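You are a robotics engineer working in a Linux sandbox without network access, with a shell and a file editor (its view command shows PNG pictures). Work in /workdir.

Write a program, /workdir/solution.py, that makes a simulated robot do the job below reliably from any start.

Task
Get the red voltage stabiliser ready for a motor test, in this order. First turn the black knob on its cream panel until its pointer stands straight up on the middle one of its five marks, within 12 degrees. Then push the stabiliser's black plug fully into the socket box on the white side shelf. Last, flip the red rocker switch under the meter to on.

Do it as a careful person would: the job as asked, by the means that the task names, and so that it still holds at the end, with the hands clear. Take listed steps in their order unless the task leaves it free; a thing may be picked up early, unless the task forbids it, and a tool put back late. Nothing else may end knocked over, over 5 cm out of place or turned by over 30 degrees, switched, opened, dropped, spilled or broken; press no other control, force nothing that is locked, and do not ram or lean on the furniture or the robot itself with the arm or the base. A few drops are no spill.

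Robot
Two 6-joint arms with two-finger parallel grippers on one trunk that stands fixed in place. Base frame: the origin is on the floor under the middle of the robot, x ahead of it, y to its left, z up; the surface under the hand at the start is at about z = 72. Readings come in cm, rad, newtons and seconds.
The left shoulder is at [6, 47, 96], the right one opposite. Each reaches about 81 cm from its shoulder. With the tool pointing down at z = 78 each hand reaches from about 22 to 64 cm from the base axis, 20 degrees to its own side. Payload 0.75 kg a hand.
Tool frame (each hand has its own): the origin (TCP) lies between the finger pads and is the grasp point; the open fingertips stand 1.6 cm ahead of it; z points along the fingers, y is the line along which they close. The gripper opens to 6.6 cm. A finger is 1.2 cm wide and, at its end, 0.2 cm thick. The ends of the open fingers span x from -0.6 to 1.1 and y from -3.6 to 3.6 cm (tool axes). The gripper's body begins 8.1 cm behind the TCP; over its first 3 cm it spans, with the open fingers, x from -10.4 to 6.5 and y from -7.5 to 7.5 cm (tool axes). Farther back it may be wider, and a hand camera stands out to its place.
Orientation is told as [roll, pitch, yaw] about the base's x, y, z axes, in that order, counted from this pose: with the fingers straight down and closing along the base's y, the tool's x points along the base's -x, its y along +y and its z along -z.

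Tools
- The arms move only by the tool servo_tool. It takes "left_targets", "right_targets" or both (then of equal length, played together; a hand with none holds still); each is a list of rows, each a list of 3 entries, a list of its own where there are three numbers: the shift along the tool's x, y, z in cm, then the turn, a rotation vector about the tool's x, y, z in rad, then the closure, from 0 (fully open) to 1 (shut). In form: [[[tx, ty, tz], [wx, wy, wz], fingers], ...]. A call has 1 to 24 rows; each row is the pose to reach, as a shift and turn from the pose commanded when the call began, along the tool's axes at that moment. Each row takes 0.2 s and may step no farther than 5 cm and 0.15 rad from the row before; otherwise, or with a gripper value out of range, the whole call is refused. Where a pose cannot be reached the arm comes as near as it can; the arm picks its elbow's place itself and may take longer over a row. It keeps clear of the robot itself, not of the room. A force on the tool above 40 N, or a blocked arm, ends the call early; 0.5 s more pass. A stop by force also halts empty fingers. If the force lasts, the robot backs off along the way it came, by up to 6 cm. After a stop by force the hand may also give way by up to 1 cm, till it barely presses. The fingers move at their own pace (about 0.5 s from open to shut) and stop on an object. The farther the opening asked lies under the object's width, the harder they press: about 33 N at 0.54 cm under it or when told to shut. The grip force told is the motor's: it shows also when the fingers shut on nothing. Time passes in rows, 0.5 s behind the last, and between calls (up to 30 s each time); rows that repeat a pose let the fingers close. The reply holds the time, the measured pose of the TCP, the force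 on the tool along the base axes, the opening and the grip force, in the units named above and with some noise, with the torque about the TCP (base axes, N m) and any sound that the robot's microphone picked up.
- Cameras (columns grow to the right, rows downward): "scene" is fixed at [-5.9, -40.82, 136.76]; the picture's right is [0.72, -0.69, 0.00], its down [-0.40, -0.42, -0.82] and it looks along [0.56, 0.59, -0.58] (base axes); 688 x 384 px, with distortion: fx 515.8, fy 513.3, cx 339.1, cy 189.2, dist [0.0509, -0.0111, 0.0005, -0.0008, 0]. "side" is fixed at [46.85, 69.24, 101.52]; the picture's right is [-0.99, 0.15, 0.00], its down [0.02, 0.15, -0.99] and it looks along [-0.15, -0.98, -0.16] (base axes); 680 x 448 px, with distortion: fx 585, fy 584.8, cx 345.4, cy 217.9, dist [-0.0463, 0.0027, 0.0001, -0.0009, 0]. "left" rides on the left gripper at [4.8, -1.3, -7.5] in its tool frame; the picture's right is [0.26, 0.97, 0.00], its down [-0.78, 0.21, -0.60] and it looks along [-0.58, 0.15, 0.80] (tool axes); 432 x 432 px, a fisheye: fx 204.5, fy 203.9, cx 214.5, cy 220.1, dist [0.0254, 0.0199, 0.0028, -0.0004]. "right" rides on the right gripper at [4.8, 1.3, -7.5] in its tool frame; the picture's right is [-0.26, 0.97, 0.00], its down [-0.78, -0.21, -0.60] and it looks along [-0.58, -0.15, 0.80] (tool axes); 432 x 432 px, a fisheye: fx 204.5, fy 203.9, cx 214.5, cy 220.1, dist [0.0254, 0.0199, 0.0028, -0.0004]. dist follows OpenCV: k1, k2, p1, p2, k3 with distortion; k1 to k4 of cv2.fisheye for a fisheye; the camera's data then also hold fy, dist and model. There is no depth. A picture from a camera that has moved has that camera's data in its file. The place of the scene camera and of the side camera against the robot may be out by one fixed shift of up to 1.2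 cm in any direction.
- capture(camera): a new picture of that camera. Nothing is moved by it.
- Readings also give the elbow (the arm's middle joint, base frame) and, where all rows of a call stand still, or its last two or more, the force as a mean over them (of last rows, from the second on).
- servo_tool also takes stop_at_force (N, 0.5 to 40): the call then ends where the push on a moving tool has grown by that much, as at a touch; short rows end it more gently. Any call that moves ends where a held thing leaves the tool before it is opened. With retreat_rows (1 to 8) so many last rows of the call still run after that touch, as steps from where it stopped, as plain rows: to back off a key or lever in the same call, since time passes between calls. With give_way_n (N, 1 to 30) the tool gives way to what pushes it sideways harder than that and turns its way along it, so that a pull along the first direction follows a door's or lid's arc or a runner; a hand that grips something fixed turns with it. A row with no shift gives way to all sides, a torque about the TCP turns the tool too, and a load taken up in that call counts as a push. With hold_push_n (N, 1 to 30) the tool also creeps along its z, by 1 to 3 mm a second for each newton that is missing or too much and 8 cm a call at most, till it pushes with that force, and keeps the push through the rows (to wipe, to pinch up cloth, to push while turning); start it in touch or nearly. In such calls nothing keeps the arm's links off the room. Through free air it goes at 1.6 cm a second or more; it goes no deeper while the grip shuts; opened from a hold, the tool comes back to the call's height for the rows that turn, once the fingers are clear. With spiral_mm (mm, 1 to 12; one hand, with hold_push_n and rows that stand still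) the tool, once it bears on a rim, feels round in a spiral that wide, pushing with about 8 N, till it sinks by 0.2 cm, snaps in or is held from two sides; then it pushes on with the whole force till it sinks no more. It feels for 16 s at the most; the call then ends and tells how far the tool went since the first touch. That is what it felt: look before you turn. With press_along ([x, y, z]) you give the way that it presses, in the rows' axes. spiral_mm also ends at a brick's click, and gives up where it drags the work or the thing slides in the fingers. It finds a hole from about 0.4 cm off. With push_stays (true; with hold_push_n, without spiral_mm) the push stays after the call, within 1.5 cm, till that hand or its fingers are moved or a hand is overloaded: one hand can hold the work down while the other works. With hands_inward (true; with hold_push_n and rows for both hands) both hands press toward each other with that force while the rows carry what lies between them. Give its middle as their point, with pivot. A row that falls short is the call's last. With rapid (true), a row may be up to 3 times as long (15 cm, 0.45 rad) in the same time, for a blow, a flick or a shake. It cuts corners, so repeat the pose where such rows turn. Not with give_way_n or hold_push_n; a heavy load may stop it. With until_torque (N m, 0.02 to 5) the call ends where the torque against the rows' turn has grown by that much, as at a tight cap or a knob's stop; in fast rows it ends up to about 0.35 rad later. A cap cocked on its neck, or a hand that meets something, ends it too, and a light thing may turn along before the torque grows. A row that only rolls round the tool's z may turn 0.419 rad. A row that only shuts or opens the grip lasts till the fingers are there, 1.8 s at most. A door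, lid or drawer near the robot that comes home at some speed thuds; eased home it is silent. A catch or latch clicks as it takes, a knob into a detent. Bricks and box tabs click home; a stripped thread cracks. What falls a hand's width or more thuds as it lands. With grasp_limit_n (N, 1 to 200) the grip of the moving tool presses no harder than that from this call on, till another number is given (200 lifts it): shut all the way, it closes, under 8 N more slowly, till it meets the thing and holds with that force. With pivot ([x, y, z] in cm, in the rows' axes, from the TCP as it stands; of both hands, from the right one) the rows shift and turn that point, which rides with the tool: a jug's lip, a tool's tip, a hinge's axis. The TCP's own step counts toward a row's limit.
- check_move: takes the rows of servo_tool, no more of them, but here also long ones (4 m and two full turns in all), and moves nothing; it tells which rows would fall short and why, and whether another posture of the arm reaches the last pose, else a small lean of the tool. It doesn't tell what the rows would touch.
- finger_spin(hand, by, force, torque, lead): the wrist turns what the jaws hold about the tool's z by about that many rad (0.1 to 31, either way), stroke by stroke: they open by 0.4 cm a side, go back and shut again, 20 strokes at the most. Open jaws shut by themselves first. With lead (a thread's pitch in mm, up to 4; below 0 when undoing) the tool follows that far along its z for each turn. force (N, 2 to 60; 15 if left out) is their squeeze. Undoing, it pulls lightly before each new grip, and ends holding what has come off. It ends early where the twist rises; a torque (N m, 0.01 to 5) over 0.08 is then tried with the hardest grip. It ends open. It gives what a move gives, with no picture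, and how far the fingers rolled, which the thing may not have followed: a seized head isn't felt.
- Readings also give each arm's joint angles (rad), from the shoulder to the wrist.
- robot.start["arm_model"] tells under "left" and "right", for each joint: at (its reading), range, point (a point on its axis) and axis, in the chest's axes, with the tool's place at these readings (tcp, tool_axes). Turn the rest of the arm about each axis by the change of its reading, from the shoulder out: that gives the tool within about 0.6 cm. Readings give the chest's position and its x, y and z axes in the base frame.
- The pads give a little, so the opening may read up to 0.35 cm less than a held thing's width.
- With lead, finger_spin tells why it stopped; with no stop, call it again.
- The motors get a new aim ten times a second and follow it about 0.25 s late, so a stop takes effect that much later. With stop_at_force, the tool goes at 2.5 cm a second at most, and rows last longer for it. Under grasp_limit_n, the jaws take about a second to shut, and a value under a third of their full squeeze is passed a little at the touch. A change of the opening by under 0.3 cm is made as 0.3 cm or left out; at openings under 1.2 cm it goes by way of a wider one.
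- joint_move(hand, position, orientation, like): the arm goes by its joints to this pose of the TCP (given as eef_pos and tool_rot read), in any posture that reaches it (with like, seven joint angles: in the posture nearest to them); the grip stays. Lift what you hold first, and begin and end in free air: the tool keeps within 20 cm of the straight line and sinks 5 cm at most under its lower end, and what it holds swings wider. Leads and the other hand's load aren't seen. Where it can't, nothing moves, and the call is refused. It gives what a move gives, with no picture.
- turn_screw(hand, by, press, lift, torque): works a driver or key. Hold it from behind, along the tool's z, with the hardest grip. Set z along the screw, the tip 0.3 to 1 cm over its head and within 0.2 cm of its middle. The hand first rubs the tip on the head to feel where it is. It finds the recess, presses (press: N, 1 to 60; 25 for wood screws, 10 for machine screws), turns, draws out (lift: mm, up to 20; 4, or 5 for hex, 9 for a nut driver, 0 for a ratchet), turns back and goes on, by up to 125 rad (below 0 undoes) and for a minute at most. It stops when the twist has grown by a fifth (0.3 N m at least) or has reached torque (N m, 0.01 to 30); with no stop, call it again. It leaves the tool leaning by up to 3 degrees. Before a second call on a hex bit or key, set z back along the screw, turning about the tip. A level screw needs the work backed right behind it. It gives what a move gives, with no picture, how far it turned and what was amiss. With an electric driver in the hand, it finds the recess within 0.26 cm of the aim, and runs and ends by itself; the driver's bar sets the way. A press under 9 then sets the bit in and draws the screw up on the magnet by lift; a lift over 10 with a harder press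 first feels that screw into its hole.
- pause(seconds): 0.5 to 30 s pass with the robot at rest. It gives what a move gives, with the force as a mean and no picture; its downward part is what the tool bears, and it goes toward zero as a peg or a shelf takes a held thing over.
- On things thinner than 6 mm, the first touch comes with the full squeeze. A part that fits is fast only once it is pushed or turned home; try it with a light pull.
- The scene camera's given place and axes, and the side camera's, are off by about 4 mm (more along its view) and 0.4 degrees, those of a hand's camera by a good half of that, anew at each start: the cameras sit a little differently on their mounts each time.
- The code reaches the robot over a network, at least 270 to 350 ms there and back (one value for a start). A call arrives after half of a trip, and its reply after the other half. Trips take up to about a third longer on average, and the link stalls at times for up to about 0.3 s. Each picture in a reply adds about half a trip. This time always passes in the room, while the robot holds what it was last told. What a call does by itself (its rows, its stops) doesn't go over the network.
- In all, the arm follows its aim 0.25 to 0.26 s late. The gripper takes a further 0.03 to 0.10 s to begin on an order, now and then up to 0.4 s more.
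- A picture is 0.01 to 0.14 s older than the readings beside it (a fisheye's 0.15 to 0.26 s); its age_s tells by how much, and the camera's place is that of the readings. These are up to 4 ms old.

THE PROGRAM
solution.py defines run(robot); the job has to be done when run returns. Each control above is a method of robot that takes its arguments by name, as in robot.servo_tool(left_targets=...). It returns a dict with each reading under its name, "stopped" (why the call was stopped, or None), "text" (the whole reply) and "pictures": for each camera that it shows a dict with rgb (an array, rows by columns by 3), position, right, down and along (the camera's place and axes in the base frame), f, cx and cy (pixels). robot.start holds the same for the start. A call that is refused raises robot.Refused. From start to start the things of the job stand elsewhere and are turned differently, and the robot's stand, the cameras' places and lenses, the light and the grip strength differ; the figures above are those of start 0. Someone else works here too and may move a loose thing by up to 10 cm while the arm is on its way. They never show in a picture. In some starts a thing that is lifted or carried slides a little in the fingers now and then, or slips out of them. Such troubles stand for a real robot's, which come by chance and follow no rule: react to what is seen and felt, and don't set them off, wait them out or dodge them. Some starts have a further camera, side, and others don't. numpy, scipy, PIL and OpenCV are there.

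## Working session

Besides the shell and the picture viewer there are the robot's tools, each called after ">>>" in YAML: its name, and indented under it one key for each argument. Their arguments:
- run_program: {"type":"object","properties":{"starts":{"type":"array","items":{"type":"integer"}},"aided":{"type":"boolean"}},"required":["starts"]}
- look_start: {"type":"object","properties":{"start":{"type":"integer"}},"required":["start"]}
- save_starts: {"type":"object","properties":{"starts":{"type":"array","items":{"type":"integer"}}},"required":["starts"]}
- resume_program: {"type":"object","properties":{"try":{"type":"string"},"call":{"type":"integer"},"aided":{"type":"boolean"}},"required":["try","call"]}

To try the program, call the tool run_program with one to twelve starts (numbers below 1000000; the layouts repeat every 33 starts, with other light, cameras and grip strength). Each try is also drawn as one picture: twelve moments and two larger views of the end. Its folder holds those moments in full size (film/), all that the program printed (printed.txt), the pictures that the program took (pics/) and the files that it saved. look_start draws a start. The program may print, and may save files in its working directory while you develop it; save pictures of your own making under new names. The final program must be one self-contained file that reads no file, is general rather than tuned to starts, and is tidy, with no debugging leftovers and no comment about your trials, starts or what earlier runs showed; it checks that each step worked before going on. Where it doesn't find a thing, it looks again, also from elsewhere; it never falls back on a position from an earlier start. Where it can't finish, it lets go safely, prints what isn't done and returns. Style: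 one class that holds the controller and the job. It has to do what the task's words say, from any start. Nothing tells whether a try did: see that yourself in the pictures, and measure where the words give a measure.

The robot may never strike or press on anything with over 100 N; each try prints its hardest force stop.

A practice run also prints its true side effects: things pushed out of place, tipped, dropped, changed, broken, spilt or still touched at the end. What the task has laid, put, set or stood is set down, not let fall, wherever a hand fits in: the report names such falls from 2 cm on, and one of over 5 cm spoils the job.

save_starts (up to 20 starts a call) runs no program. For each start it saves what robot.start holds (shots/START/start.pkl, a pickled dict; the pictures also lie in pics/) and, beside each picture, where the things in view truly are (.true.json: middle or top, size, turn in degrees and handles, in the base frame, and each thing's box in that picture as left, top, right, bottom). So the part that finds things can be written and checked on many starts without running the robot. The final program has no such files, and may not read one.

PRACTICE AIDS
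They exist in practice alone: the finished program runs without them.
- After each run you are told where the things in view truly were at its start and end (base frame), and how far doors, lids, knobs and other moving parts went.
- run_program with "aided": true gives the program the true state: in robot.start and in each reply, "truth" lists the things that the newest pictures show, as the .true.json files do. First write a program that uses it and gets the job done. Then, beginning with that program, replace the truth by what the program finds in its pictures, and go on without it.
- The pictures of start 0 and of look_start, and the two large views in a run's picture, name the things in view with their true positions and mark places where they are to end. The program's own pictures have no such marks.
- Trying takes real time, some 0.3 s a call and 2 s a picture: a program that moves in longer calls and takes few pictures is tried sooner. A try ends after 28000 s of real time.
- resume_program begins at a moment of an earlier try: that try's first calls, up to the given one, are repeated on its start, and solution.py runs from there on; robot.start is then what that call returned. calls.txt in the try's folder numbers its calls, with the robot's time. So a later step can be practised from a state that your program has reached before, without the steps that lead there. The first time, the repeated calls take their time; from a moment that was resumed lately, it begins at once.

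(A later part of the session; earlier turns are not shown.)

View /workdir/runs/052_start279513/film.png

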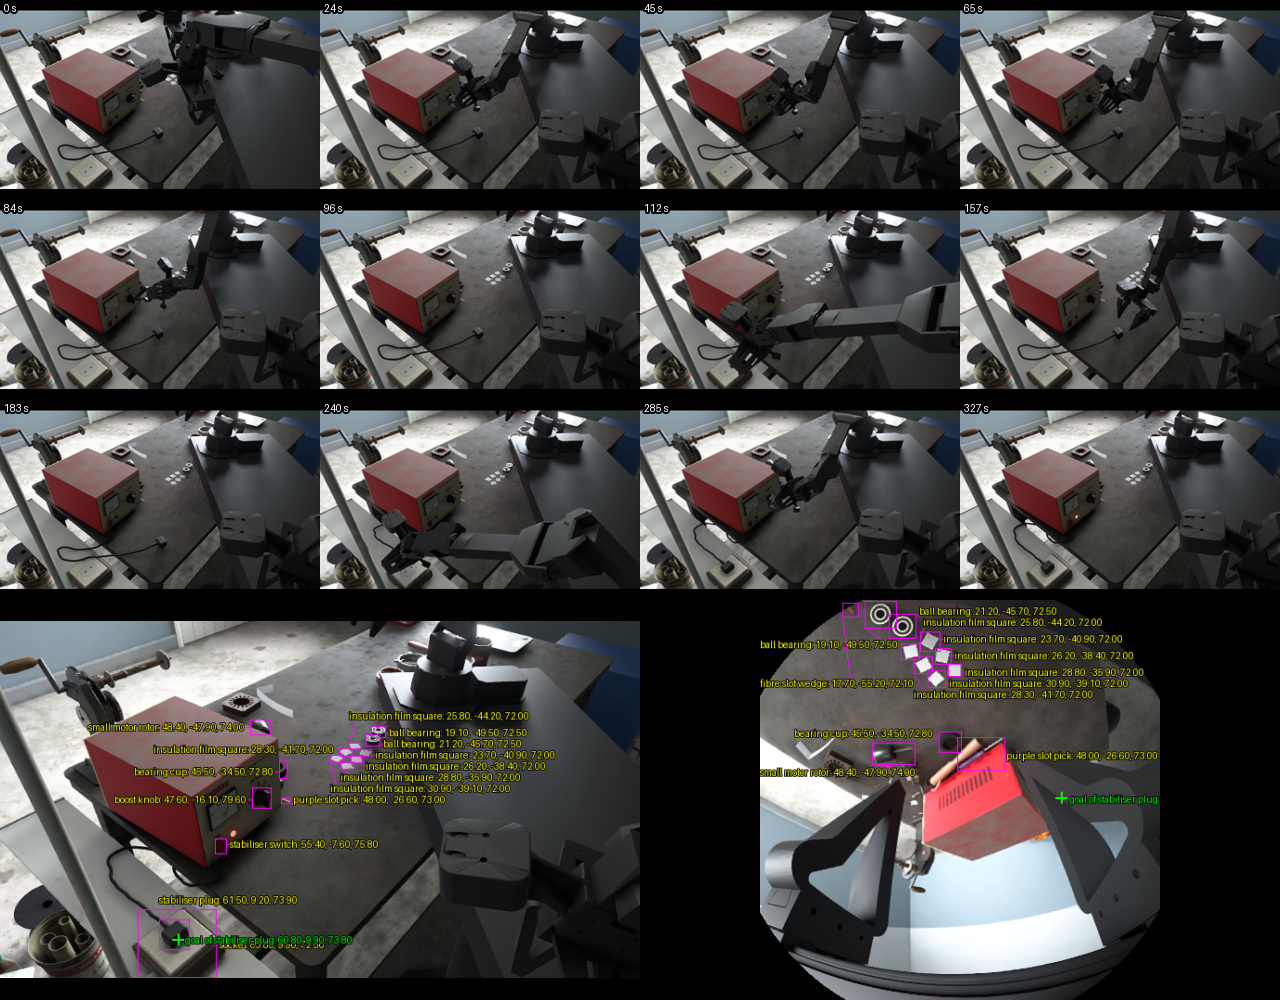

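>>> run_program:
  starts: [506801,842379,272602,705068,59391,977485,172914,125725,405336,510542]

```text
start 506801: the program ran to its end; ended at 389 s after 140 calls; force stops 0; side effects: none; picture: runs/053_start506801/film.png
truly, at the start (base frame, cm): boost knob middle [40.5, -16.1, 79.6], turned to 0.0 degrees (shut 0.0, open 160.0); stabiliser plug middle [32.9, -13.5, 73.8], turned 9.0 degrees; socket middle [53.7, 9.9, 72.5], turned 45.0 degrees; stabiliser switch middle [48.4, -7.6, 75.6], turned to -12.0 degrees (shut -12.0, open 12.0); voltage stabiliser middle [55.1, -22.8, 80.6], turned 50.0 degrees; purple slot pick middle [40.9, -26.6, 73.0], turned 140.0 degrees; stabiliser cord middle [48.9, -8.6, 74.8]; wooden tool handle middle [44.7, -32.6, 73.3], turned 146.0 degrees; bearing cup middle [38.4, -34.5, 72.8], turned 45.0 degrees; insulation film square middle [21.7, -35.9, 72.0], its own corners [[23.1, -36.8, 72.0], [22.7, -34.5, 72.0], [20.3, -34.9, 72.0], [20.7, -37.2, 72.0]], 100% lying open; insulation film square middle [23.8, -39.1, 72.0], its own corners [[24.0, -40.8, 72.0], [25.5, -39.0, 72.0], [23.7, -37.5, 72.0], [22.2, -39.2, 72.0]], 100% lying open; capacitor with a cream lead middle [52.2, -37.6, 73.5], turned 146.0 degrees; insulation film square middle [19.2, -38.4, 72.0], its own corners [[20.2, -39.7, 72.0], [20.5, -37.4, 72.0], [18.1, -37.1, 72.0], [17.8, -39.4, 72.0]], 100% lying open; insulation film square middle [21.3, -41.7, 72.0], its own corners [[20.9, -43.3, 72.0], [22.9, -42.1, 72.0], [21.6, -40.0, 72.0], [19.7, -41.2, 72.0]], 100% lying open; small motor rotor middle [41.4, -47.9, 74.0], turned 107.0 degrees; insulation film square middle [16.6, -40.9, 72.0], its own corners [[17.2, -42.5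, 72.0], [18.2, -40.4, 72.0], [16.0, -39.4, 72.0], [15.0, -41.5, 72.0]], 100% lying open
truly, at the end (base frame, cm): boost knob middle [40.5, -16.1, 79.6], turned to 80.0 degrees (shut 0.0, open 160.0); stabiliser plug middle [53.1, 10.6, 73.9], turned -135.0 degrees; socket middle [53.7, 9.9, 72.5], turned 45.0 degrees; stabiliser switch middle [48.4, -7.6, 75.8], turned to 12.0 degrees (shut -12.0, open 12.0); insulation film square middle [23.8, -39.1, 72.0], its own corners [[24.0, -40.8, 72.0], [25.5, -39.0, 72.0], [23.7, -37.5, 72.0], [22.2, -39.2, 72.0]], 100% lying open; insulation film square middle [21.7, -35.9, 72.0], its own corners [[23.1, -36.8, 72.0], [22.7, -34.5, 72.0], [20.3, -34.9, 72.0], [20.7, -37.2, 72.0]], 100% lying open; insulation film square middle [21.3, -41.7, 72.0], its own corners [[20.9, -43.3, 72.0], [22.9, -42.1, 72.0], [21.6, -40.0, 72.0], [19.7, -41.2, 72.0]], 100% lying open; insulation film square middle [19.2, -38.4, 72.0], its own corners [[20.2, -39.7, 72.0], [20.5, -37.4, 72.0], [18.1, -37.1, 72.0], [17.8, -39.4, 72.0]], 100% lying open; bearing cup middle [38.4, -34.5, 72.8], turned 45.0 degrees; insulation film square middle [18.7, -44.2, 72.0], its own corners [[17.9, -45.7, 72.0], [20.2, -45.1, 72.0], [19.5, -42.7, 72.0], [17.3, -43.3, 72.0]], 100% lying open; insulation film square middle [16.6, -40.9, 72.0], its own corners [[17.2, -42.5, 72.0], [18.2, -40.4, 72.0], [16.0, -39.4, 72.0], [15.0, -41.5, 72.0]], 100% lying open; small motor rotor middle [41.4, -47.9, 74.0], turned 107.0 degrees; wooden tool handle middle [44.7, -32.6, 73.3], turned 146.0 degrees; purple slot pick middle [40.9, -26.6, 73.0], turned 140.0 degrees; voltage stabiliser middle [55.1, -22.8, 80.6], turned 50.0 degrees; gas lighter middle [50.2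, -42.7, 72.6], turned 7.0 degrees
truly, parts that move: boost knob turns from 0 (shut) to 160 (open) degrees: 0 at the start, 0 to 80.9 on the way, 80 at the end; stabiliser switch turns from -12 (shut) to 12 (open) degrees: -12 at the start, -12 to 12 on the way, 12 at the end; voltmeter needle turns from 0 (shut) to 90 (open) degrees: -0 at the start, -0 to 64.6 on the way, 64.6 at the end
Trouble: the plug is out of reach

start 842379: the program ran to its end; ended at 218 s after 93 calls; force stops 0; side effects: none; picture: runs/053_start842379/film.png
truly, at the start (base frame, cm): boost knob middle [44.1, -19.7, 79.6], turned to 0.0 degrees (shut 0.0, open 160.0); stabiliser plug middle [29.0, -2.7, 74.1], turned -5.0 degrees; socket middle [57.3, 6.4, 72.5], turned 45.0 degrees; stabiliser switch middle [51.9, -11.1, 75.6], turned to -12.0 degrees (shut -12.0, open 12.0); purple slot pick middle [44.4, -30.1, 73.0], turned 140.0 degrees; voltage stabiliser middle [58.6, -26.3, 80.6], turned 50.0 degrees; bearing cup middle [42.0, -38.0, 72.8], turned 45.0 degrees; wooden tool handle middle [48.3, -36.2, 73.3], turned 146.0 degrees; insulation film square middle [25.2, -39.4, 72.0], its own corners [[26.6, -40.3, 72.0], [26.2, -38.0, 72.0], [23.9, -38.5, 72.0], [24.3, -40.7, 72.0]], 100% lying open; steel pin middle [45.1, -44.0, 72.1], turned 45.0 degrees; insulation film square middle [27.4, -42.6, 72.0], its own corners [[27.5, -44.3, 72.0], [29.0, -42.6, 72.0], [27.2, -41.0, 72.0], [25.7, -42.7, 72.0]], 100% lying open; stabiliser cord middle [45.3, -0.4, 74.5]; insulation film square middle [22.7, -41.9, 72.0], its own corners [[23.7, -43.2, 72.0], [24.0, -40.9, 72.0], [21.6, -40.6, 72.0], [21.4, -42.9, 72.0]], 100% lying open; insulation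 film square middle [24.8, -45.2, 72.0], its own corners [[24.5, -46.8, 72.0], [26.4, -45.6, 72.0], [25.2, -43.6, 72.0], [23.2, -44.8, 72.0]], 100% lying open; capacitor with a cream lead middle [55.7, -41.1, 73.5], turned 146.0 degrees; gas lighter middle [53.7, -46.2, 72.6], turned 7.0 degrees
truly, at the end (base frame, cm): boost knob middle [44.1, -19.7, 79.6], turned to 80.0 degrees (shut 0.0, open 160.0); stabiliser plug middle [57.9, 5.7, 73.9], turned 44.0 degrees; socket middle [57.3, 6.4, 72.5], turned 45.0 degrees; stabiliser switch middle [51.9, -11.1, 75.8], turned to 12.0 degrees (shut -12.0, open 12.0); insulation film square middle [25.2, -39.4, 72.0], its own corners [[26.6, -40.3, 72.0], [26.2, -38.0, 72.0], [23.9, -38.5, 72.0], [24.3, -40.7, 72.0]], 100% lying open; insulation film square middle [27.4, -42.6, 72.0], its own corners [[27.5, -44.3, 72.0], [29.0, -42.6, 72.0], [27.2, -41.0, 72.0], [25.7, -42.7, 72.0]], 100% lying open; insulation film square middle [22.7, -41.9, 72.0], its own corners [[23.7, -43.2, 72.0], [24.0, -40.9, 72.0], [21.6, -40.6, 72.0], [21.4, -42.9, 72.0]], 100% lying open; insulation film square middle [24.8, -45.2, 72.0], its own corners [[24.5, -46.8, 72.0], [26.4, -45.6, 72.0], [25.2, -43.6, 72.0], [23.2, -44.8, 72.0]], 100% lying open; insulation film square middle [20.2, -44.5, 72.0], its own corners [[20.8, -46.0, 72.0], [21.7, -43.9, 72.0], [19.5, -42.9, 72.0], [18.6, -45.0, 72.0]], 100% lying open; insulation film square middle [22.3, -47.7, 72.0], its own corners [[21.5, -49.2, 72.0], [23.7, -48.6, 72.0], [23.1, -46.3, 72.0], [20.9, -46.9, 72.0]], 100% lying open; bearing cup middle [42.0, -38.0, 72.8], turned 45.0 degrees; ball bearing middle [17.7, -49.2, 72.5], turned 45.0 degrees; ball bearing middle [15.6, -53.0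, 72.5], turned 45.0 degrees; purple slot pick middle [44.4, -30.1, 73.0], turned 140.0 degrees; wooden tool handle middle [48.3, -36.2, 73.3], turned 146.0 degrees; small motor rotor middle [44.9, -51.4, 74.0], turned 107.0 degrees
truly, parts that move: boost knob turns from 0 (shut) to 160 (open) degrees: 0 at the start, 0 to 80.5 on the way, 80 at the end; stabiliser switch turns from -12 (shut) to 12 (open) degrees: -12 at the start, -12 to 12 on the way, 12 at the end; voltmeter needle turns from 0 (shut) to 90 (open) degrees: -0 at the start, -0 to 64.6 on the way, 64.6 at the end

start 272602: the program ran to its end; ended at 224 s after 92 calls; force stops 0; side effects: none; picture: runs/053_start272602/film.png
truly, at the start (base frame, cm): boost knob middle [44.1, -12.6, 79.6], turned to 0.0 degrees (shut 0.0, open 160.0); stabiliser plug middle [42.5, 5.3, 74.0], turned 26.0 degrees; socket middle [57.3, 13.4, 72.5], turned 45.0 degrees; stabiliser switch middle [51.9, -4.0, 75.6], turned to -12.0 degrees (shut -12.0, open 12.0); voltage stabiliser middle [58.6, -19.2, 80.6], turned 50.0 degrees; purple slot pick middle [44.4, -23.1, 73.0], turned 140.0 degrees; bearing cup middle [42.0, -30.9, 72.8], turned 45.0 degrees; insulation film square middle [25.2, -32.3, 72.0], its own corners [[26.6, -33.2, 72.0], [26.2, -31.0, 72.0], [23.9, -31.4, 72.0], [24.3, -33.7, 72.0]], 100% lying open; wooden tool handle middle [48.3, -29.1, 73.3], turned 146.0 degrees; insulation film square middle [27.4, -35.6, 72.0], its own corners [[27.5, -37.2, 72.0], [29.0, -35.5, 72.0], [27.2, -33.9, 72.0], [25.7, -35.6, 72.0]], 100% lying open; insulation film square middle [22.7, -34.9, 72.0], its own corners [[23.7, -36.1, 72.0], [24.0, -33.9, 72.0], [21.6,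 -33.6, 72.0], [21.4, -35.9, 72.0]], 100% lying open; insulation film square middle [24.8, -38.1, 72.0], its own corners [[24.5, -39.7, 72.0], [26.4, -38.5, 72.0], [25.2, -36.5, 72.0], [23.2, -37.7, 72.0]], 100% lying open; insulation film square middle [20.2, -37.4, 72.0], its own corners [[20.8, -38.9, 72.0], [21.7, -36.8, 72.0], [19.5, -35.9, 72.0], [18.6, -38.0, 72.0]], 100% lying open; insulation film square middle [22.3, -40.7, 72.0], its own corners [[21.5, -42.1, 72.0], [23.7, -41.5, 72.0], [23.1, -39.2, 72.0], [20.9, -39.8, 72.0]], 100% lying open; stabiliser cord middle [58.5, 0.3, 73.0]; capacitor with a cream lead middle [55.7, -34.0, 73.5], turned 146.0 degrees
truly, at the end (base frame, cm): boost knob middle [44.1, -12.6, 79.6], turned to 80.0 degrees (shut 0.0, open 160.0); stabiliser plug middle [58.0, 12.8, 73.9], turned 46.0 degrees; socket middle [57.3, 13.4, 72.5], turned 45.0 degrees; stabiliser switch middle [51.9, -4.0, 75.8], turned to 12.0 degrees (shut -12.0, open 12.0); insulation film square middle [24.8, -38.1, 72.0], its own corners [[24.5, -39.7, 72.0], [26.4, -38.5, 72.0], [25.2, -36.5, 72.0], [23.2, -37.7, 72.0]], 100% lying open; insulation film square middle [27.4, -35.6, 72.0], its own corners [[27.5, -37.2, 72.0], [29.0, -35.5, 72.0], [27.2, -33.9, 72.0], [25.7, -35.6, 72.0]], 100% lying open; insulation film square middle [22.3, -40.7, 72.0], its own corners [[21.5, -42.1, 72.0], [23.7, -41.5, 72.0], [23.1, -39.2, 72.0], [20.9, -39.8, 72.0]], 100% lying open; insulation film square middle [22.7, -34.9, 72.0], its own corners [[23.7, -36.1, 72.0], [24.0, -33.9, 72.0], [21.6, -33.6, 72.0], [21.4, -35.9, 72.0]], 100% lying open; insulation film square middle [25.2, -32.3, 72.0], its own corners [[26.6, -33.2, 72.0], [26.2, -31.0, 72.0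], [23.9, -31.4, 72.0], [24.3, -33.7, 72.0]], 100% lying open; insulation film square middle [20.2, -37.4, 72.0], its own corners [[20.8, -38.9, 72.0], [21.7, -36.8, 72.0], [19.5, -35.9, 72.0], [18.6, -38.0, 72.0]], 100% lying open; ball bearing middle [17.7, -42.1, 72.5], turned 45.0 degrees; ball bearing middle [15.6, -46.0, 72.5], turned 45.0 degrees; bearing cup middle [42.0, -30.9, 72.8], turned 45.0 degrees; small motor rotor middle [44.9, -44.3, 74.0], turned 107.0 degrees; wooden tool handle middle [48.3, -29.1, 73.3], turned 146.0 degrees; purple slot pick middle [44.4, -23.1, 73.0], turned 140.0 degrees
truly, parts that move: boost knob turns from 0 (shut) to 160 (open) degrees: 0 at the start, 0 to 80.8 on the way, 80 at the end; stabiliser switch turns from -12 (shut) to 12 (open) degrees: -12 at the start, -12 to 12 on the way, 12 at the end; voltmeter needle turns from 0 (shut) to 90 (open) degrees: -0 at the start, -0 to 64.6 on the way, 64.6 at the end; lighter button slides from 0 (shut) to 4 (open) mm: -0 at the start, -0 to -0 on the way, -0 at the end

start 705068: the program ran to its end; ended at 233 s after 95 calls; force stops 0; side effects: none; picture: runs/053_start705068/film.png
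truly, at the start (base frame, cm): boost knob middle [40.5, -16.1, 79.6], turned to 0.0 degrees (shut 0.0, open 160.0); stabiliser plug middle [36.4, -4.5, 74.0], turned -75.0 degrees; socket middle [53.7, 9.9, 72.5], turned 45.0 degrees; stabiliser switch middle [48.4, -7.6, 75.6], turned to -12.0 degrees (shut -12.0, open 12.0); voltage stabiliser middle [55.1, -22.8, 80.6], turned 50.0 degrees; purple slot pick middle [40.9, -26.6, 73.0], turned 140.0 degrees; stabiliser cord middle [48.7, -5.9, 74.0]; wooden tool handle middle [44.7, -32.6, 73.3], turned 146.0 degrees; bearing cup middle [38.4, -34.5, 72.8], turned 45.0 degrees; insulation film square middle [21.7, -35.9, 72.0], its own corners [[23.1, -36.8, 72.0], [22.7, -34.5, 72.0], [20.3, -34.9, 72.0], [20.7, -37.2, 72.0]], 100% lying open; capacitor with a cream lead middle [52.2, -37.6, 73.5], turned 146.0 degrees; insulation film square middle [23.8, -39.1, 72.0], its own corners [[24.0, -40.8, 72.0], [25.5, -39.0, 72.0], [23.7, -37.5, 72.0], [22.2, -39.2, 72.0]], 100% lying open; gas lighter middle [50.2, -42.7, 72.6], turned 7.0 degrees; insulation film square middle [19.2, -38.4, 72.0], its own corners [[20.2, -39.7, 72.0], [20.5, -37.4, 72.0], [18.1, -37.1, 72.0], [17.8, -39.4, 72.0]], 100% lying open; insulation film square middle [21.3, -41.7, 72.0], its own corners [[20.9, -43.3, 72.0], [22.9, -42.1, 72.0], [21.6, -40.0, 72.0], [19.7, -41.2, 72.0]], 100% lying open; sandpaper piece middle [51.3, -44.7, 72.0], its own corners [[49.6, -45.4, 72.0], [53.2, -45.2, 72.0], [53.1, -44.0, 72.0], [49.5, -44.1, 72.0]], 100% lying open
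truly, at the end (base frame, cm): boost knob middle [40.5, -16.1, 79.6], turned to 80.0 degrees (shut 0.0, open 160.0); stabiliser plug middle [53.1, 10.6, 73.9], turned -135.0 degrees; socket middle [53.7, 9.9, 72.5], turned 45.0 degrees; stabiliser switch middle [48.3, -7.6, 75.8], turned to 12.0 degrees (shut -12.0, open 12.0); insulation film square middle [23.8, -39.1, 72.0], its own corners [[24.0, -40.8, 72.0], [25.5, -39.0, 72.0], [23.7, -37.5, 72.0], [22.2, -39.2, 72.0]], 100% lying open; insulation film square middle [21.7, -35.9, 72.0], its own corners [[23.1, -36.8, 72.0], [22.7, -34.5, 72.0], [20.3, -34.9, 72.0], [20.7, -37.2, 72.0]], 100% lying open; insulation film square middle [21.3, -41.7, 72.0], its own corners [[20.9, -43.3, 72.0], [22.9, -42.1, 72.0], [21.6, -40.0, 72.0], [19.7, -41.2, 72.0]], 100% lying open; insulation film square middle [19.2, -38.4, 72.0], its own corners [[20.2, -39.7, 72.0], [20.5, -37.4, 72.0], [18.1, -37.1, 72.0], [17.8, -39.4, 72.0]], 100% lying open; bearing cup middle [38.4, -34.5, 72.8], turned 45.0 degrees; insulation film square middle [18.7, -44.2, 72.0], its own corners [[17.9, -45.7, 72.0], [20.2, -45.1, 72.0], [19.5, -42.7, 72.0], [17.3, -43.3, 72.0]], 100% lying open; insulation film square middle [16.6, -40.9, 72.0], its own corners [[17.2, -42.5, 72.0], [18.2, -40.4, 72.0], [16.0, -39.4, 72.0], [15.0, -41.5, 72.0]], 100% lying open; ball bearing middle [14.1, -45.7, 72.5], turned 45.0 degrees; small motor rotor middle [41.4, -47.9, 74.0], turned 107.0 degrees; wooden tool handle middle [44.7, -32.6, 73.3], turned 146.0 degrees; purple slot pick middle [40.9, -26.6, 73.0], turned 140.0 degrees; ball bearing middle [12.0, -49.5, 72.5], turned 45.0 degrees
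truly, parts that move: boost knob turns from 0 (shut) to 160 (open) degrees: 0 at the start, 0 to 83 on the way, 80 at the end; stabiliser switch turns from -12 (shut) to 12 (open) degrees: -12 at the start, -12 to 12 on the way, 12 at the end; voltmeter needle turns from 0 (shut) to 90 (open) degrees: -0 at the start, -0 to 64.6 on the way, 64.6 at the end

start 59391: the program ran to its end; ended at 235 s after 93 calls; force stops 0; side effects: none; picture: runs/053_start59391/film.png
truly, at the start (base frame, cm): boost knob middle [44.1, -19.7, 79.6], turned to 0.0 degrees (shut 0.0, open 160.0); stabiliser plug middle [33.6, 2.9, 74.0], turned 121.0 degrees; socket middle [57.3, 6.4, 72.5], turned 45.0 degrees; stabiliser switch middle [51.9, -11.1, 75.6], turned to -12.0 degrees (shut -12.0, open 12.0); voltage stabiliser middle [58.6, -26.3, 80.6], turned 50.0 degrees; purple slot pick middle [44.4, -30.1, 73.0], turned 140.0 degrees; wooden tool handle middle [48.3, -36.2, 73.3], turned 146.0 degrees; bearing cup middle [42.0, -38.0, 72.8], turned 45.0 degrees; stabiliser cord middle [53.6, 5.6, 71.7]; insulation film square middle [25.2, -39.4, 72.0], its own corners [[26.6, -40.3, 72.0], [26.2, -38.0, 72.0], [23.9, -38.5, 72.0], [24.3, -40.7, 72.0]], 100% lying open; steel pin middle [45.1, -44.0, 72.1], turned 45.0 degrees; insulation film square middle [27.4, -42.6, 72.0], its own corners [[27.5, -44.3, 72.0], [29.0, -42.6, 72.0], [27.2, -41.0, 72.0], [25.7, -42.7, 72.0]], 100% lying open; capacitor with a cream lead middle [55.7, -41.1, 73.5], turned 146.0 degrees; insulation film square middle [22.7, -41.9, 72.0], its own corners [[23.7, -43.2, 72.0], [24.0, -40.9, 72.0], [21.6, -40.6, 72.0], [21.4, -42.9, 72.0]], 100% lying open; gas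 lighter middle [53.7, -46.2, 72.6], turned 7.0 degrees; insulation film square middle [24.8, -45.2, 72.0], its own corners [[24.5, -46.8, 72.0], [26.4, -45.6, 72.0], [25.2, -43.6, 72.0], [23.2, -44.8, 72.0]], 100% lying open
truly, at the end (base frame, cm): boost knob middle [44.1, -19.7, 79.6], turned to 80.0 degrees (shut 0.0, open 160.0); stabiliser plug middle [56.6, 7.0, 73.9], turned -135.0 degrees; socket middle [57.3, 6.4, 72.5], turned 45.0 degrees; stabiliser switch middle [51.9, -11.1, 75.8], turned to 12.0 degrees (shut -12.0, open 12.0); insulation film square middle [25.2, -39.4, 72.0], its own corners [[26.6, -40.3, 72.0], [26.2, -38.0, 72.0], [23.9, -38.5, 72.0], [24.3, -40.7, 72.0]], 100% lying open; insulation film square middle [27.4, -42.6, 72.0], its own corners [[27.5, -44.3, 72.0], [29.0, -42.6, 72.0], [27.2, -41.0, 72.0], [25.7, -42.7, 72.0]], 100% lying open; insulation film square middle [22.7, -41.9, 72.0], its own corners [[23.7, -43.2, 72.0], [24.0, -40.9, 72.0], [21.6, -40.6, 72.0], [21.4, -42.9, 72.0]], 100% lying open; insulation film square middle [24.8, -45.2, 72.0], its own corners [[24.5, -46.8, 72.0], [26.4, -45.6, 72.0], [25.2, -43.6, 72.0], [23.2, -44.8, 72.0]], 100% lying open; insulation film square middle [20.2, -44.5, 72.0], its own corners [[20.8, -46.0, 72.0], [21.7, -43.9, 72.0], [19.5, -42.9, 72.0], [18.6, -45.0, 72.0]], 100% lying open; insulation film square middle [22.3, -47.7, 72.0], its own corners [[21.5, -49.2, 72.0], [23.7, -48.6, 72.0], [23.1, -46.3, 72.0], [20.9, -46.9, 72.0]], 100% lying open; bearing cup middle [42.0, -38.0, 72.8], turned 45.0 degrees; ball bearing middle [17.7, -49.2, 72.5], turned 45.0 degrees; ball bearing middle [15.6, -53.0, 72.5], turned 45.0 degrees; purple slot pick middle [44.4, -30.1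, 73.0], turned 140.0 degrees; wooden tool handle middle [48.3, -36.2, 73.3], turned 146.0 degrees; small motor rotor middle [44.9, -51.4, 74.0], turned 107.0 degrees
truly, parts that move: boost knob turns from 0 (shut) to 160 (open) degrees: 0 at the start, 0 to 80.7 on the way, 80 at the end; stabiliser switch turns from -12 (shut) to 12 (open) degrees: -12 at the start, -12 to 12 on the way, 12 at the end; voltmeter needle turns from 0 (shut) to 90 (open) degrees: -0 at the start, -0 to 64.6 on the way, 64.6 at the end; small counter wheel turns from 0 (shut) to 360 (open) degrees: 0 at the start, 0 to 0 on the way, 0 at the end

start 977485: the program ran to its end; ended at 224 s after 95 calls; force stops 0; side effects: none; picture: runs/053_start977485/film.png
truly, at the start (base frame, cm): boost knob middle [40.5, -23.2, 79.6], turned to 0.0 degrees (shut 0.0, open 160.0); stabiliser plug middle [33.0, 2.1, 74.0], turned 164.0 degrees; socket middle [53.7, 2.8, 72.5], turned 45.0 degrees; stabiliser switch middle [48.4, -14.6, 75.6], turned to -12.0 degrees (shut -12.0, open 12.0); voltage stabiliser middle [55.1, -29.9, 80.6], turned 50.0 degrees; purple slot pick middle [40.9, -33.7, 73.0], turned 140.0 degrees; wooden tool handle middle [44.7, -39.7, 73.3], turned 146.0 degrees; bearing cup middle [38.4, -41.5, 72.8], turned 45.0 degrees; capacitor with a cream lead middle [52.2, -44.7, 73.5], turned 146.0 degrees; lighter button middle [46.4, -49.5, 72.6], slid to -0.0 (shut 0.0, open 0.4); gas lighter middle [50.2, -49.7, 72.6], turned 7.0 degrees; binding string middle [59.2, -46.5, 72.1]; sandpaper piece middle [51.3, -51.8, 72.0], its own corners [[49.6, -52.5, 72.0], [53.2, -52.3, 72.0], [53.1, -51.1, 72.0], [49.5, -51.2, 72.0]], 100%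 lying open; green wire offcut middle [46.4, -53.3, 72.1], turned 45.0 degrees; small counter wheel middle [72.0, -46.6, 86.4], turned to 0.0 degrees (shut 0.0, open 360.0); stabiliser cord middle [50.0, 3.7, 71.6]
truly, at the end (base frame, cm): boost knob middle [40.5, -23.2, 79.6], turned to 80.0 degrees (shut 0.0, open 160.0); stabiliser plug middle [53.1, 3.5, 73.9], turned -134.0 degrees; socket middle [53.7, 2.8, 72.5], turned 45.0 degrees; stabiliser switch middle [48.4, -14.6, 75.8], turned to 12.0 degrees (shut -12.0, open 12.0); insulation film square middle [21.7, -42.9, 72.0], its own corners [[23.1, -43.8, 72.0], [22.7, -41.6, 72.0], [20.3, -42.0, 72.0], [20.7, -44.3, 72.0]], 100% lying open; insulation film square middle [23.8, -46.2, 72.0], its own corners [[24.0, -47.8, 72.0], [25.5, -46.1, 72.0], [23.7, -44.5, 72.0], [22.2, -46.3, 72.0]], 100% lying open; bearing cup middle [38.4, -41.5, 72.8], turned 45.0 degrees; insulation film square middle [19.2, -45.5, 72.0], its own corners [[20.2, -46.8, 72.0], [20.5, -44.5, 72.0], [18.1, -44.2, 72.0], [17.8, -46.5, 72.0]], 100% lying open; insulation film square middle [21.3, -48.7, 72.0], its own corners [[20.9, -50.4, 72.0], [22.9, -49.1, 72.0], [21.6, -47.1, 72.0], [19.7, -48.3, 72.0]], 100% lying open; purple slot pick middle [40.9, -33.7, 73.0], turned 140.0 degrees; insulation film square middle [16.6, -48.0, 72.0], its own corners [[17.2, -49.6, 72.0], [18.2, -47.5, 72.0], [16.0, -46.5, 72.0], [15.0, -48.6, 72.0]], 100% lying open; wooden tool handle middle [44.7, -39.7, 73.3], turned 146.0 degrees; insulation film square middle [18.7, -51.3, 72.0], its own corners [[17.9, -52.7, 72.0], [20.1, -52.1, 72.0], [19.5, -49.8, 72.0], [17.3, -50.4, 72.0]], 100% lying open; voltage stabiliser middle [55.1, -29.9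, 80.6], turned 50.0 degrees; ball bearing middle [14.1, -52.8, 72.5], turned 45.0 degrees; small motor rotor middle [41.4, -55.0, 74.0], turned 107.0 degrees
truly, parts that move: boost knob turns from 0 (shut) to 160 (open) degrees: 0 at the start, 0 to 81.2 on the way, 80 at the end; stabiliser switch turns from -12 (shut) to 12 (open) degrees: -12 at the start, -12 to 12 on the way, 12 at the end; lighter button slides from 0 (shut) to 4 (open) mm: -0 at the start, -0 to -0 on the way, -0 at the end; small counter wheel turns from 0 (shut) to 360 (open) degrees: 0 at the start, 0 to 0 on the way, 0 at the end; voltmeter needle turns from 0 (shut) to 90 (open) degrees: -0 at the start, -0 to 64.6 on the way, 64.6 at the end

start 172914: the program ran to its end; ended at 224 s after 89 calls; force stops 0; side effects: none; picture: runs/053_start172914/film.png
truly, at the start (base frame, cm): boost knob middle [40.5, -23.2, 79.6], turned to 0.0 degrees (shut 0.0, open 160.0); stabiliser plug middle [33.0, 3.2, 74.0], turned 110.0 degrees; socket middle [53.7, 2.8, 72.5], turned 45.0 degrees; stabiliser switch middle [48.4, -14.6, 75.6], turned to -12.0 degrees (shut -12.0, open 12.0); voltage stabiliser middle [55.1, -29.9, 80.6], turned 50.0 degrees; purple slot pick middle [40.9, -33.7, 73.0], turned 140.0 degrees; wooden tool handle middle [44.7, -39.7, 73.3], turned 146.0 degrees; bearing cup middle [38.4, -41.5, 72.8], turned 45.0 degrees; stabiliser cord middle [52.6, 1.8, 72.3]; insulation film square middle [21.7, -42.9, 72.0], its own corners [[23.1, -43.8, 72.0], [22.7, -41.6, 72.0], [20.3, -42.0, 72.0], [20.7, -44.3, 72.0]], 100% lying open; gas lighter middle [50.2, -49.7, 72.6], turned 7.0 degrees; insulation film square middle [23.8, -46.2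, 72.0], its own corners [[24.0, -47.8, 72.0], [25.5, -46.1, 72.0], [23.7, -44.5, 72.0], [22.2, -46.3, 72.0]], 100% lying open; insulation film square middle [19.2, -45.5, 72.0], its own corners [[20.2, -46.8, 72.0], [20.5, -44.5, 72.0], [18.1, -44.2, 72.0], [17.8, -46.5, 72.0]], 100% lying open; small counter wheel middle [72.0, -46.6, 86.4], turned to 0.0 degrees (shut 0.0, open 360.0); small motor rotor middle [41.4, -54.9, 74.0], turned 107.0 degrees; insulation film square middle [21.3, -48.7, 72.0], its own corners [[20.9, -50.3, 72.0], [22.9, -49.1, 72.0], [21.6, -47.1, 72.0], [19.7, -48.3, 72.0]], 100% lying open
truly, at the end (base frame, cm): boost knob middle [40.5, -23.2, 79.6], turned to 80.0 degrees (shut 0.0, open 160.0); stabiliser plug middle [54.4, 2.2, 73.9], turned 45.0 degrees; socket middle [53.7, 2.8, 72.5], turned 45.0 degrees; stabiliser switch middle [48.4, -14.6, 75.8], turned to 12.0 degrees (shut -12.0, open 12.0); insulation film square middle [21.7, -42.9, 72.0], its own corners [[23.1, -43.8, 72.0], [22.7, -41.6, 72.0], [20.3, -42.0, 72.0], [20.7, -44.3, 72.0]], 100% lying open; bearing cup middle [38.4, -41.5, 72.8], turned 45.0 degrees; insulation film square middle [23.8, -46.2, 72.0], its own corners [[24.0, -47.8, 72.0], [25.5, -46.1, 72.0], [23.7, -44.5, 72.0], [22.2, -46.3, 72.0]], 100% lying open; insulation film square middle [19.2, -45.5, 72.0], its own corners [[20.2, -46.8, 72.0], [20.5, -44.5, 72.0], [18.1, -44.2, 72.0], [17.8, -46.5, 72.0]], 100% lying open; purple slot pick middle [40.9, -33.7, 73.0], turned 140.0 degrees; insulation film square middle [21.3, -48.7, 72.0], its own corners [[20.9, -50.3, 72.0], [22.9, -49.1, 72.0], [21.6, -47.1, 72.0], [19.7, -48.3, 72.0]], 100% lying open; wooden tool handle middle [44.7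, -39.7, 73.3], turned 146.0 degrees; insulation film square middle [16.6, -48.0, 72.0], its own corners [[17.2, -49.6, 72.0], [18.2, -47.4, 72.0], [16.0, -46.5, 72.0], [15.1, -48.6, 72.0]], 100% lying open; insulation film square middle [18.7, -51.3, 72.0], its own corners [[17.9, -52.7, 72.0], [20.2, -52.1, 72.0], [19.5, -49.8, 72.0], [17.3, -50.4, 72.0]], 100% lying open; voltage stabiliser middle [55.1, -29.9, 80.6], turned 50.0 degrees; ball bearing middle [14.1, -52.8, 72.5], turned 45.0 degrees; small motor rotor middle [41.4, -54.9, 74.0], turned 107.0 degrees
truly, parts that move: boost knob turns from 0 (shut) to 160 (open) degrees: 0 at the start, 0 to 80.5 on the way, 80 at the end; stabiliser switch turns from -12 (shut) to 12 (open) degrees: -12 at the start, -12 to 12 on the way, 12 at the end; small counter wheel turns from 0 (shut) to 360 (open) degrees: 0 at the start, 0 to 0 on the way, 0 at the end; voltmeter needle turns from 0 (shut) to 90 (open) degrees: -0 at the start, -0 to 64.6 on the way, 64.6 at the end

start 125725: the program ran to its end; ended at 232 s after 97 calls; force stops 0; side effects: none; picture: runs/053_start125725/film.png
truly, at the start (base frame, cm): boost knob middle [40.5, -16.1, 79.6], turned to 0.0 degrees (shut 0.0, open 160.0); stabiliser plug middle [36.7, -5.5, 74.0], turned 2.0 degrees; socket middle [53.7, 9.9, 72.5], turned 45.0 degrees; stabiliser switch middle [48.4, -7.5, 75.6], turned to -12.0 degrees (shut -12.0, open 12.0); voltage stabiliser middle [55.1, -22.8, 80.6], turned 50.0 degrees; purple slot pick middle [40.9, -26.6, 73.0], turned 140.0 degrees; wooden tool handle middle [44.7, -32.6, 73.3], turned 146.0 degrees; bearing cup middle [38.4, -34.5, 72.8], turned 45.0 degrees; stabiliser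 cord middle [51.5, -6.8, 74.3]; capacitor with a cream lead middle [52.2, -37.6, 73.5], turned 146.0 degrees; gas lighter middle [50.2, -42.7, 72.6], turned 7.0 degrees; green wire offcut middle [46.4, -46.2, 72.1], turned 45.0 degrees; sandpaper piece middle [51.3, -44.7, 72.0], its own corners [[49.6, -45.4, 72.0], [53.2, -45.2, 72.0], [53.1, -44.0, 72.0], [49.5, -44.1, 72.0]], 100% lying open; small motor rotor middle [41.4, -47.9, 74.0], turned 107.0 degrees; insulation film square middle [23.8, -39.1, 72.0], its own corners [[24.0, -40.8, 72.0], [25.5, -39.0, 72.0], [23.7, -37.4, 72.0], [22.2, -39.2, 72.0]], 100% lying open; insulation film square middle [21.7, -35.8, 72.0], its own corners [[23.1, -36.8, 72.0], [22.7, -34.5, 72.0], [20.3, -34.9, 72.0], [20.7, -37.2, 72.0]], 100% lying open
truly, at the end (base frame, cm): boost knob middle [40.5, -16.1, 79.6], turned to 80.0 degrees (shut 0.0, open 160.0); stabiliser plug middle [54.4, 9.2, 73.9], turned 45.0 degrees; socket middle [53.7, 9.9, 72.5], turned 45.0 degrees; stabiliser switch middle [48.4, -7.6, 75.8], turned to 12.0 degrees (shut -12.0, open 12.0); insulation film square middle [23.8, -39.1, 72.0], its own corners [[24.0, -40.8, 72.0], [25.5, -39.0, 72.0], [23.7, -37.4, 72.0], [22.2, -39.2, 72.0]], 100% lying open; insulation film square middle [21.7, -35.8, 72.0], its own corners [[23.1, -36.8, 72.0], [22.7, -34.5, 72.0], [20.3, -34.9, 72.0], [20.7, -37.2, 72.0]], 100% lying open; insulation film square middle [21.3, -41.6, 72.0], its own corners [[20.9, -43.3, 72.0], [22.9, -42.1, 72.0], [21.6, -40.0, 72.0], [19.7, -41.2, 72.0]], 100% lying open; insulation film square middle [19.2, -38.4, 72.0], its own corners [[20.2, -39.7, 72.0], [20.5, -37.4, 72.0], [18.1, -37.1, 72.0], [17.8, -39.4, 72.0]],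 100% lying open; bearing cup middle [38.4, -34.5, 72.8], turned 45.0 degrees; insulation film square middle [18.7, -44.2, 72.0], its own corners [[17.9, -45.7, 72.0], [20.2, -45.1, 72.0], [19.5, -42.7, 72.0], [17.3, -43.3, 72.0]], 100% lying open; insulation film square middle [16.6, -40.9, 72.0], its own corners [[17.2, -42.5, 72.0], [18.2, -40.4, 72.0], [16.0, -39.4, 72.0], [15.1, -41.5, 72.0]], 100% lying open; small motor rotor middle [41.4, -47.9, 74.0], turned 107.0 degrees; wooden tool handle middle [44.7, -32.6, 73.3], turned 146.0 degrees; purple slot pick middle [40.9, -26.6, 73.0], turned 140.0 degrees; voltage stabiliser middle [55.1, -22.8, 80.6], turned 50.0 degrees; gas lighter middle [50.2, -42.7, 72.6], turned 7.0 degrees
truly, parts that move: boost knob turns from 0 (shut) to 160 (open) degrees: 0 at the start, 0 to 83.9 on the way, 80 at the end; stabiliser switch turns from -12 (shut) to 12 (open) degrees: -12 at the start, -12 to 12 on the way, 12 at the end; voltmeter needle turns from 0 (shut) to 90 (open) degrees: -0 at the start, -0 to 64.6 on the way, 64.6 at the end

start 405336: the program ran to its end; ended at 230 s after 98 calls; force stops 0; side effects: none; picture: runs/053_start405336/film.png
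truly, at the start (base frame, cm): boost knob middle [40.5, -16.1, 79.6], turned to 0.0 degrees (shut 0.0, open 160.0); stabiliser plug middle [41.4, -3.6, 74.0], turned -138.0 degrees; socket middle [53.7, 9.9, 72.5], turned 45.0 degrees; stabiliser switch middle [48.4, -7.5, 75.6], turned to -12.0 degrees (shut -12.0, open 12.0); voltage stabiliser middle [55.1, -22.8, 80.6], turned 50.0 degrees; purple slot pick middle [40.9, -26.6, 73.0], turned 140.0 degrees; wooden tool handle middle [44.7, -32.6, 73.3], turned 146.0 degrees; bearing cup middle [38.4, -34.5, 72.8], turned 45.0 degrees; stabiliser cord middle [53.7, 0.7, 71.8]; capacitor with a cream lead middle [52.2, -37.6, 73.5], turned 146.0 degrees; insulation film square middle [21.7, -35.8, 72.0], its own corners [[23.1, -36.8, 72.0], [22.7, -34.5, 72.0], [20.3, -34.9, 72.0], [20.7, -37.2, 72.0]], 100% lying open; insulation film square middle [23.8, -39.1, 72.0], its own corners [[24.0, -40.8, 72.0], [25.5, -39.0, 72.0], [23.7, -37.4, 72.0], [22.2, -39.2, 72.0]], 100% lying open; gas lighter middle [50.2, -42.7, 72.6], turned 7.0 degrees; green wire offcut middle [46.4, -46.2, 72.1], turned 45.0 degrees; insulation film square middle [19.2, -38.4, 72.0], its own corners [[20.2, -39.7, 72.0], [20.5, -37.4, 72.0], [18.1, -37.1, 72.0], [17.8, -39.4, 72.0]], 100% lying open; sandpaper piece middle [51.3, -44.7, 72.0], its own corners [[49.6, -45.4, 72.0], [53.2, -45.2, 72.0], [53.1, -44.0, 72.0], [49.5, -44.1, 72.0]], 100% lying open
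truly, at the end (base frame, cm): boost knob middle [40.5, -16.1, 79.6], turned to 80.0 degrees (shut 0.0, open 160.0); stabiliser plug middle [53.1, 10.6, 73.9], turned -134.0 degrees; socket middle [53.7, 9.9, 72.5], turned 45.0 degrees; stabiliser switch middle [48.3, -7.6, 75.8], turned to 12.0 degrees (shut -12.0, open 12.0); insulation film square middle [23.8, -39.1, 72.0], its own corners [[24.0, -40.8, 72.0], [25.5, -39.0, 72.0], [23.7, -37.4, 72.0], [22.2, -39.2, 72.0]], 100% lying open; insulation film square middle [21.7, -35.8, 72.0], its own corners [[23.1, -36.8, 72.0], [22.7, -34.5, 72.0], [20.3, -34.9, 72.0], [20.7, -37.2, 72.0]], 100% lying open; insulation film square middle [21.3, -41.6, 72.0], its own corners [[20.9, -43.3, 72.0], [22.9, -42.1, 72.0], [21.6, -40.0, 72.0], [19.7, -41.2, 72.0]], 100% lying open; insulation film square middle [19.2, -38.4, 72.0], its own corners [[20.2, -39.7, 72.0], [20.5, -37.4, 72.0], [18.1, -37.1, 72.0], [17.8, -39.4, 72.0]], 100% lying open; insulation film square middle [18.7, -44.2, 72.0], its own corners [[17.9, -45.7, 72.0], [20.2, -45.1, 72.0], [19.5, -42.7, 72.0], [17.3, -43.3, 72.0]], 100% lying open; bearing cup middle [38.4, -34.5, 72.8], turned 45.0 degrees; insulation film square middle [16.6, -40.9, 72.0], its own corners [[17.2, -42.5, 72.0], [18.2, -40.4, 72.0], [16.0, -39.4, 72.0], [15.1, -41.5, 72.0]], 100% lying open; ball bearing middle [14.1, -45.7, 72.5], turned 45.0 degrees; small motor rotor middle [41.4, -47.9, 74.0], turned 107.0 degrees; wooden tool handle middle [44.7, -32.6, 73.3], turned 146.0 degrees; purple slot pick middle [40.9, -26.6, 73.0], turned 140.0 degrees; ball bearing middle [12.0, -49.5, 72.5], turned 45.0 degrees
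truly, parts that move: boost knob turns from 0 (shut) to 160 (open) degrees: 0 at the start, 0 to 81 on the way, 80 at the end; stabiliser switch turns from -12 (shut) to 12 (open) degrees: -12 at the start, -12 to 12 on the way, 12 at the end; voltmeter needle turns from 0 (shut) to 90 (open) degrees: -0 at the start, -0 to 64.6 on the way, 64.6 at the end

start 510542: the program ran to its end; ended at 281 s after 123 calls; force stops 0; side effects: none; picture: runs/053_start510542/film.png
truly, at the start (base frame, cm): boost knob middle [44.1, -12.6, 79.6], turned to 0.0 degrees (shut 0.0, open 160.0); stabiliser plug middle [32.6, -0.9, 74.0], turned 94.0 degrees; socket middle [57.3, 13.4, 72.5], turned 45.0 degrees; stabiliser switch middle [51.9, -4.0, 75.6], turned to -12.0 degrees (shut -12.0, open 12.0); voltage stabiliser middle [58.6, -19.3, 80.6], turned 50.0 degrees; purple slot pick middle [44.4, -23.1, 73.0], turned 140.0 degrees; bearing cup middle [41.9, -30.9, 72.8], turned 45.0 degrees; wooden tool handle middle [48.3, -29.1, 73.3], turned 146.0 degrees; insulation film square middle [25.2, -32.3, 72.0], its own corners [[26.6, -33.2, 72.0], [26.2, -31.0, 72.0], [23.9, -31.4, 72.0], [24.3, -33.7, 72.0]], 100% lying open; steel pin middle [45.1, -37.0, 72.1], turned 45.0 degrees; stabiliser cord middle [51.7, 7.8, 73.0]; insulation film square middle [27.4, -35.6, 72.0], its own corners [[27.5, -37.2, 72.0], [29.0, -35.5, 72.0], [27.2, -33.9, 72.0], [25.7, -35.7, 72.0]], 100% lying open; insulation film square middle [22.7, -34.9, 72.0], its own corners [[23.7, -36.2, 72.0], [24.0, -33.9, 72.0], [21.6, -33.6, 72.0], [21.4, -35.9, 72.0]], 100% lying open; capacitor with a cream lead middle [55.7, -34.0, 73.5], turned 146.0 degrees; insulation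 film square middle [24.8, -38.1, 72.0], its own corners [[24.5, -39.7, 72.0], [26.4, -38.5, 72.0], [25.2, -36.5, 72.0], [23.2, -37.7, 72.0]], 100% lying open; insulation film square middle [20.1, -37.4, 72.0], its own corners [[20.8, -38.9, 72.0], [21.7, -36.8, 72.0], [19.5, -35.9, 72.0], [18.6, -38.0, 72.0]], 100% lying open
truly, at the end (base frame, cm): boost knob middle [44.1, -12.6, 79.6], turned to 80.0 degrees (shut 0.0, open 160.0); stabiliser plug middle [57.9, 12.7, 73.9], turned 45.0 degrees; socket middle [57.3, 13.4, 72.5], turned 45.0 degrees; stabiliser switch middle [51.9, -4.0, 75.8], turned to 12.0 degrees (shut -12.0, open 12.0); insulation film square middle [27.4, -35.6, 72.0], its own corners [[27.5, -37.2, 72.0], [29.0, -35.5, 72.0], [27.2, -33.9, 72.0], [25.7, -35.7, 72.0]], 100% lying open; insulation film square middle [24.8, -38.1, 72.0], its own corners [[24.5, -39.7, 72.0], [26.4, -38.5, 72.0], [25.2, -36.5, 72.0], [23.2, -37.7, 72.0]], 100% lying open; insulation film square middle [22.7, -34.9, 72.0], its own corners [[23.7, -36.2, 72.0], [24.0, -33.9, 72.0], [21.6, -33.6, 72.0], [21.4, -35.9, 72.0]], 100% lying open; insulation film square middle [25.2, -32.3, 72.0], its own corners [[26.6, -33.2, 72.0], [26.2, -31.0, 72.0], [23.9, -31.4, 72.0], [24.3, -33.7, 72.0]], 100% lying open; insulation film square middle [22.3, -40.7, 72.0], its own corners [[21.5, -42.1, 72.0], [23.7, -41.5, 72.0], [23.1, -39.2, 72.0], [20.8, -39.8, 72.0]], 100% lying open; insulation film square middle [20.1, -37.4, 72.0], its own corners [[20.8, -38.9, 72.0], [21.7, -36.8, 72.0], [19.5, -35.9, 72.0], [18.6, -38.0, 72.0]], 100% lying open; ball bearing middle [17.7, -42.1, 72.5], turned 45.0 degrees; ball bearing middle [15.5, -46.0, 72.5], turned 45.0 degrees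; bearing cup middle [41.9, -30.9, 72.8], turned 45.0 degrees; small motor rotor middle [44.9, -44.3, 74.0], turned 107.0 degrees; wooden tool handle middle [48.3, -29.1, 73.3], turned 146.0 degrees; purple slot pick middle [44.4, -23.1, 73.0], turned 140.0 degrees
truly, parts that move: boost knob turns from 0 (shut) to 160 (open) degrees: 0 at the start, 0 to 81.4 on the way, 80 at the end; stabiliser switch turns from -12 (shut) to 12 (open) degrees: -12 at the start, -12 to 12 on the way, 12 at the end; voltmeter needle turns from 0 (shut) to 90 (open) degrees: -0 at the start, -0 to 64.6 on the way, 64.6 at the end; lighter button slides from 0 (shut) to 4 (open) mm: -0 at the start, -0 to -0 on the way, -0 at the end
Trouble: the socket wasn't found
```

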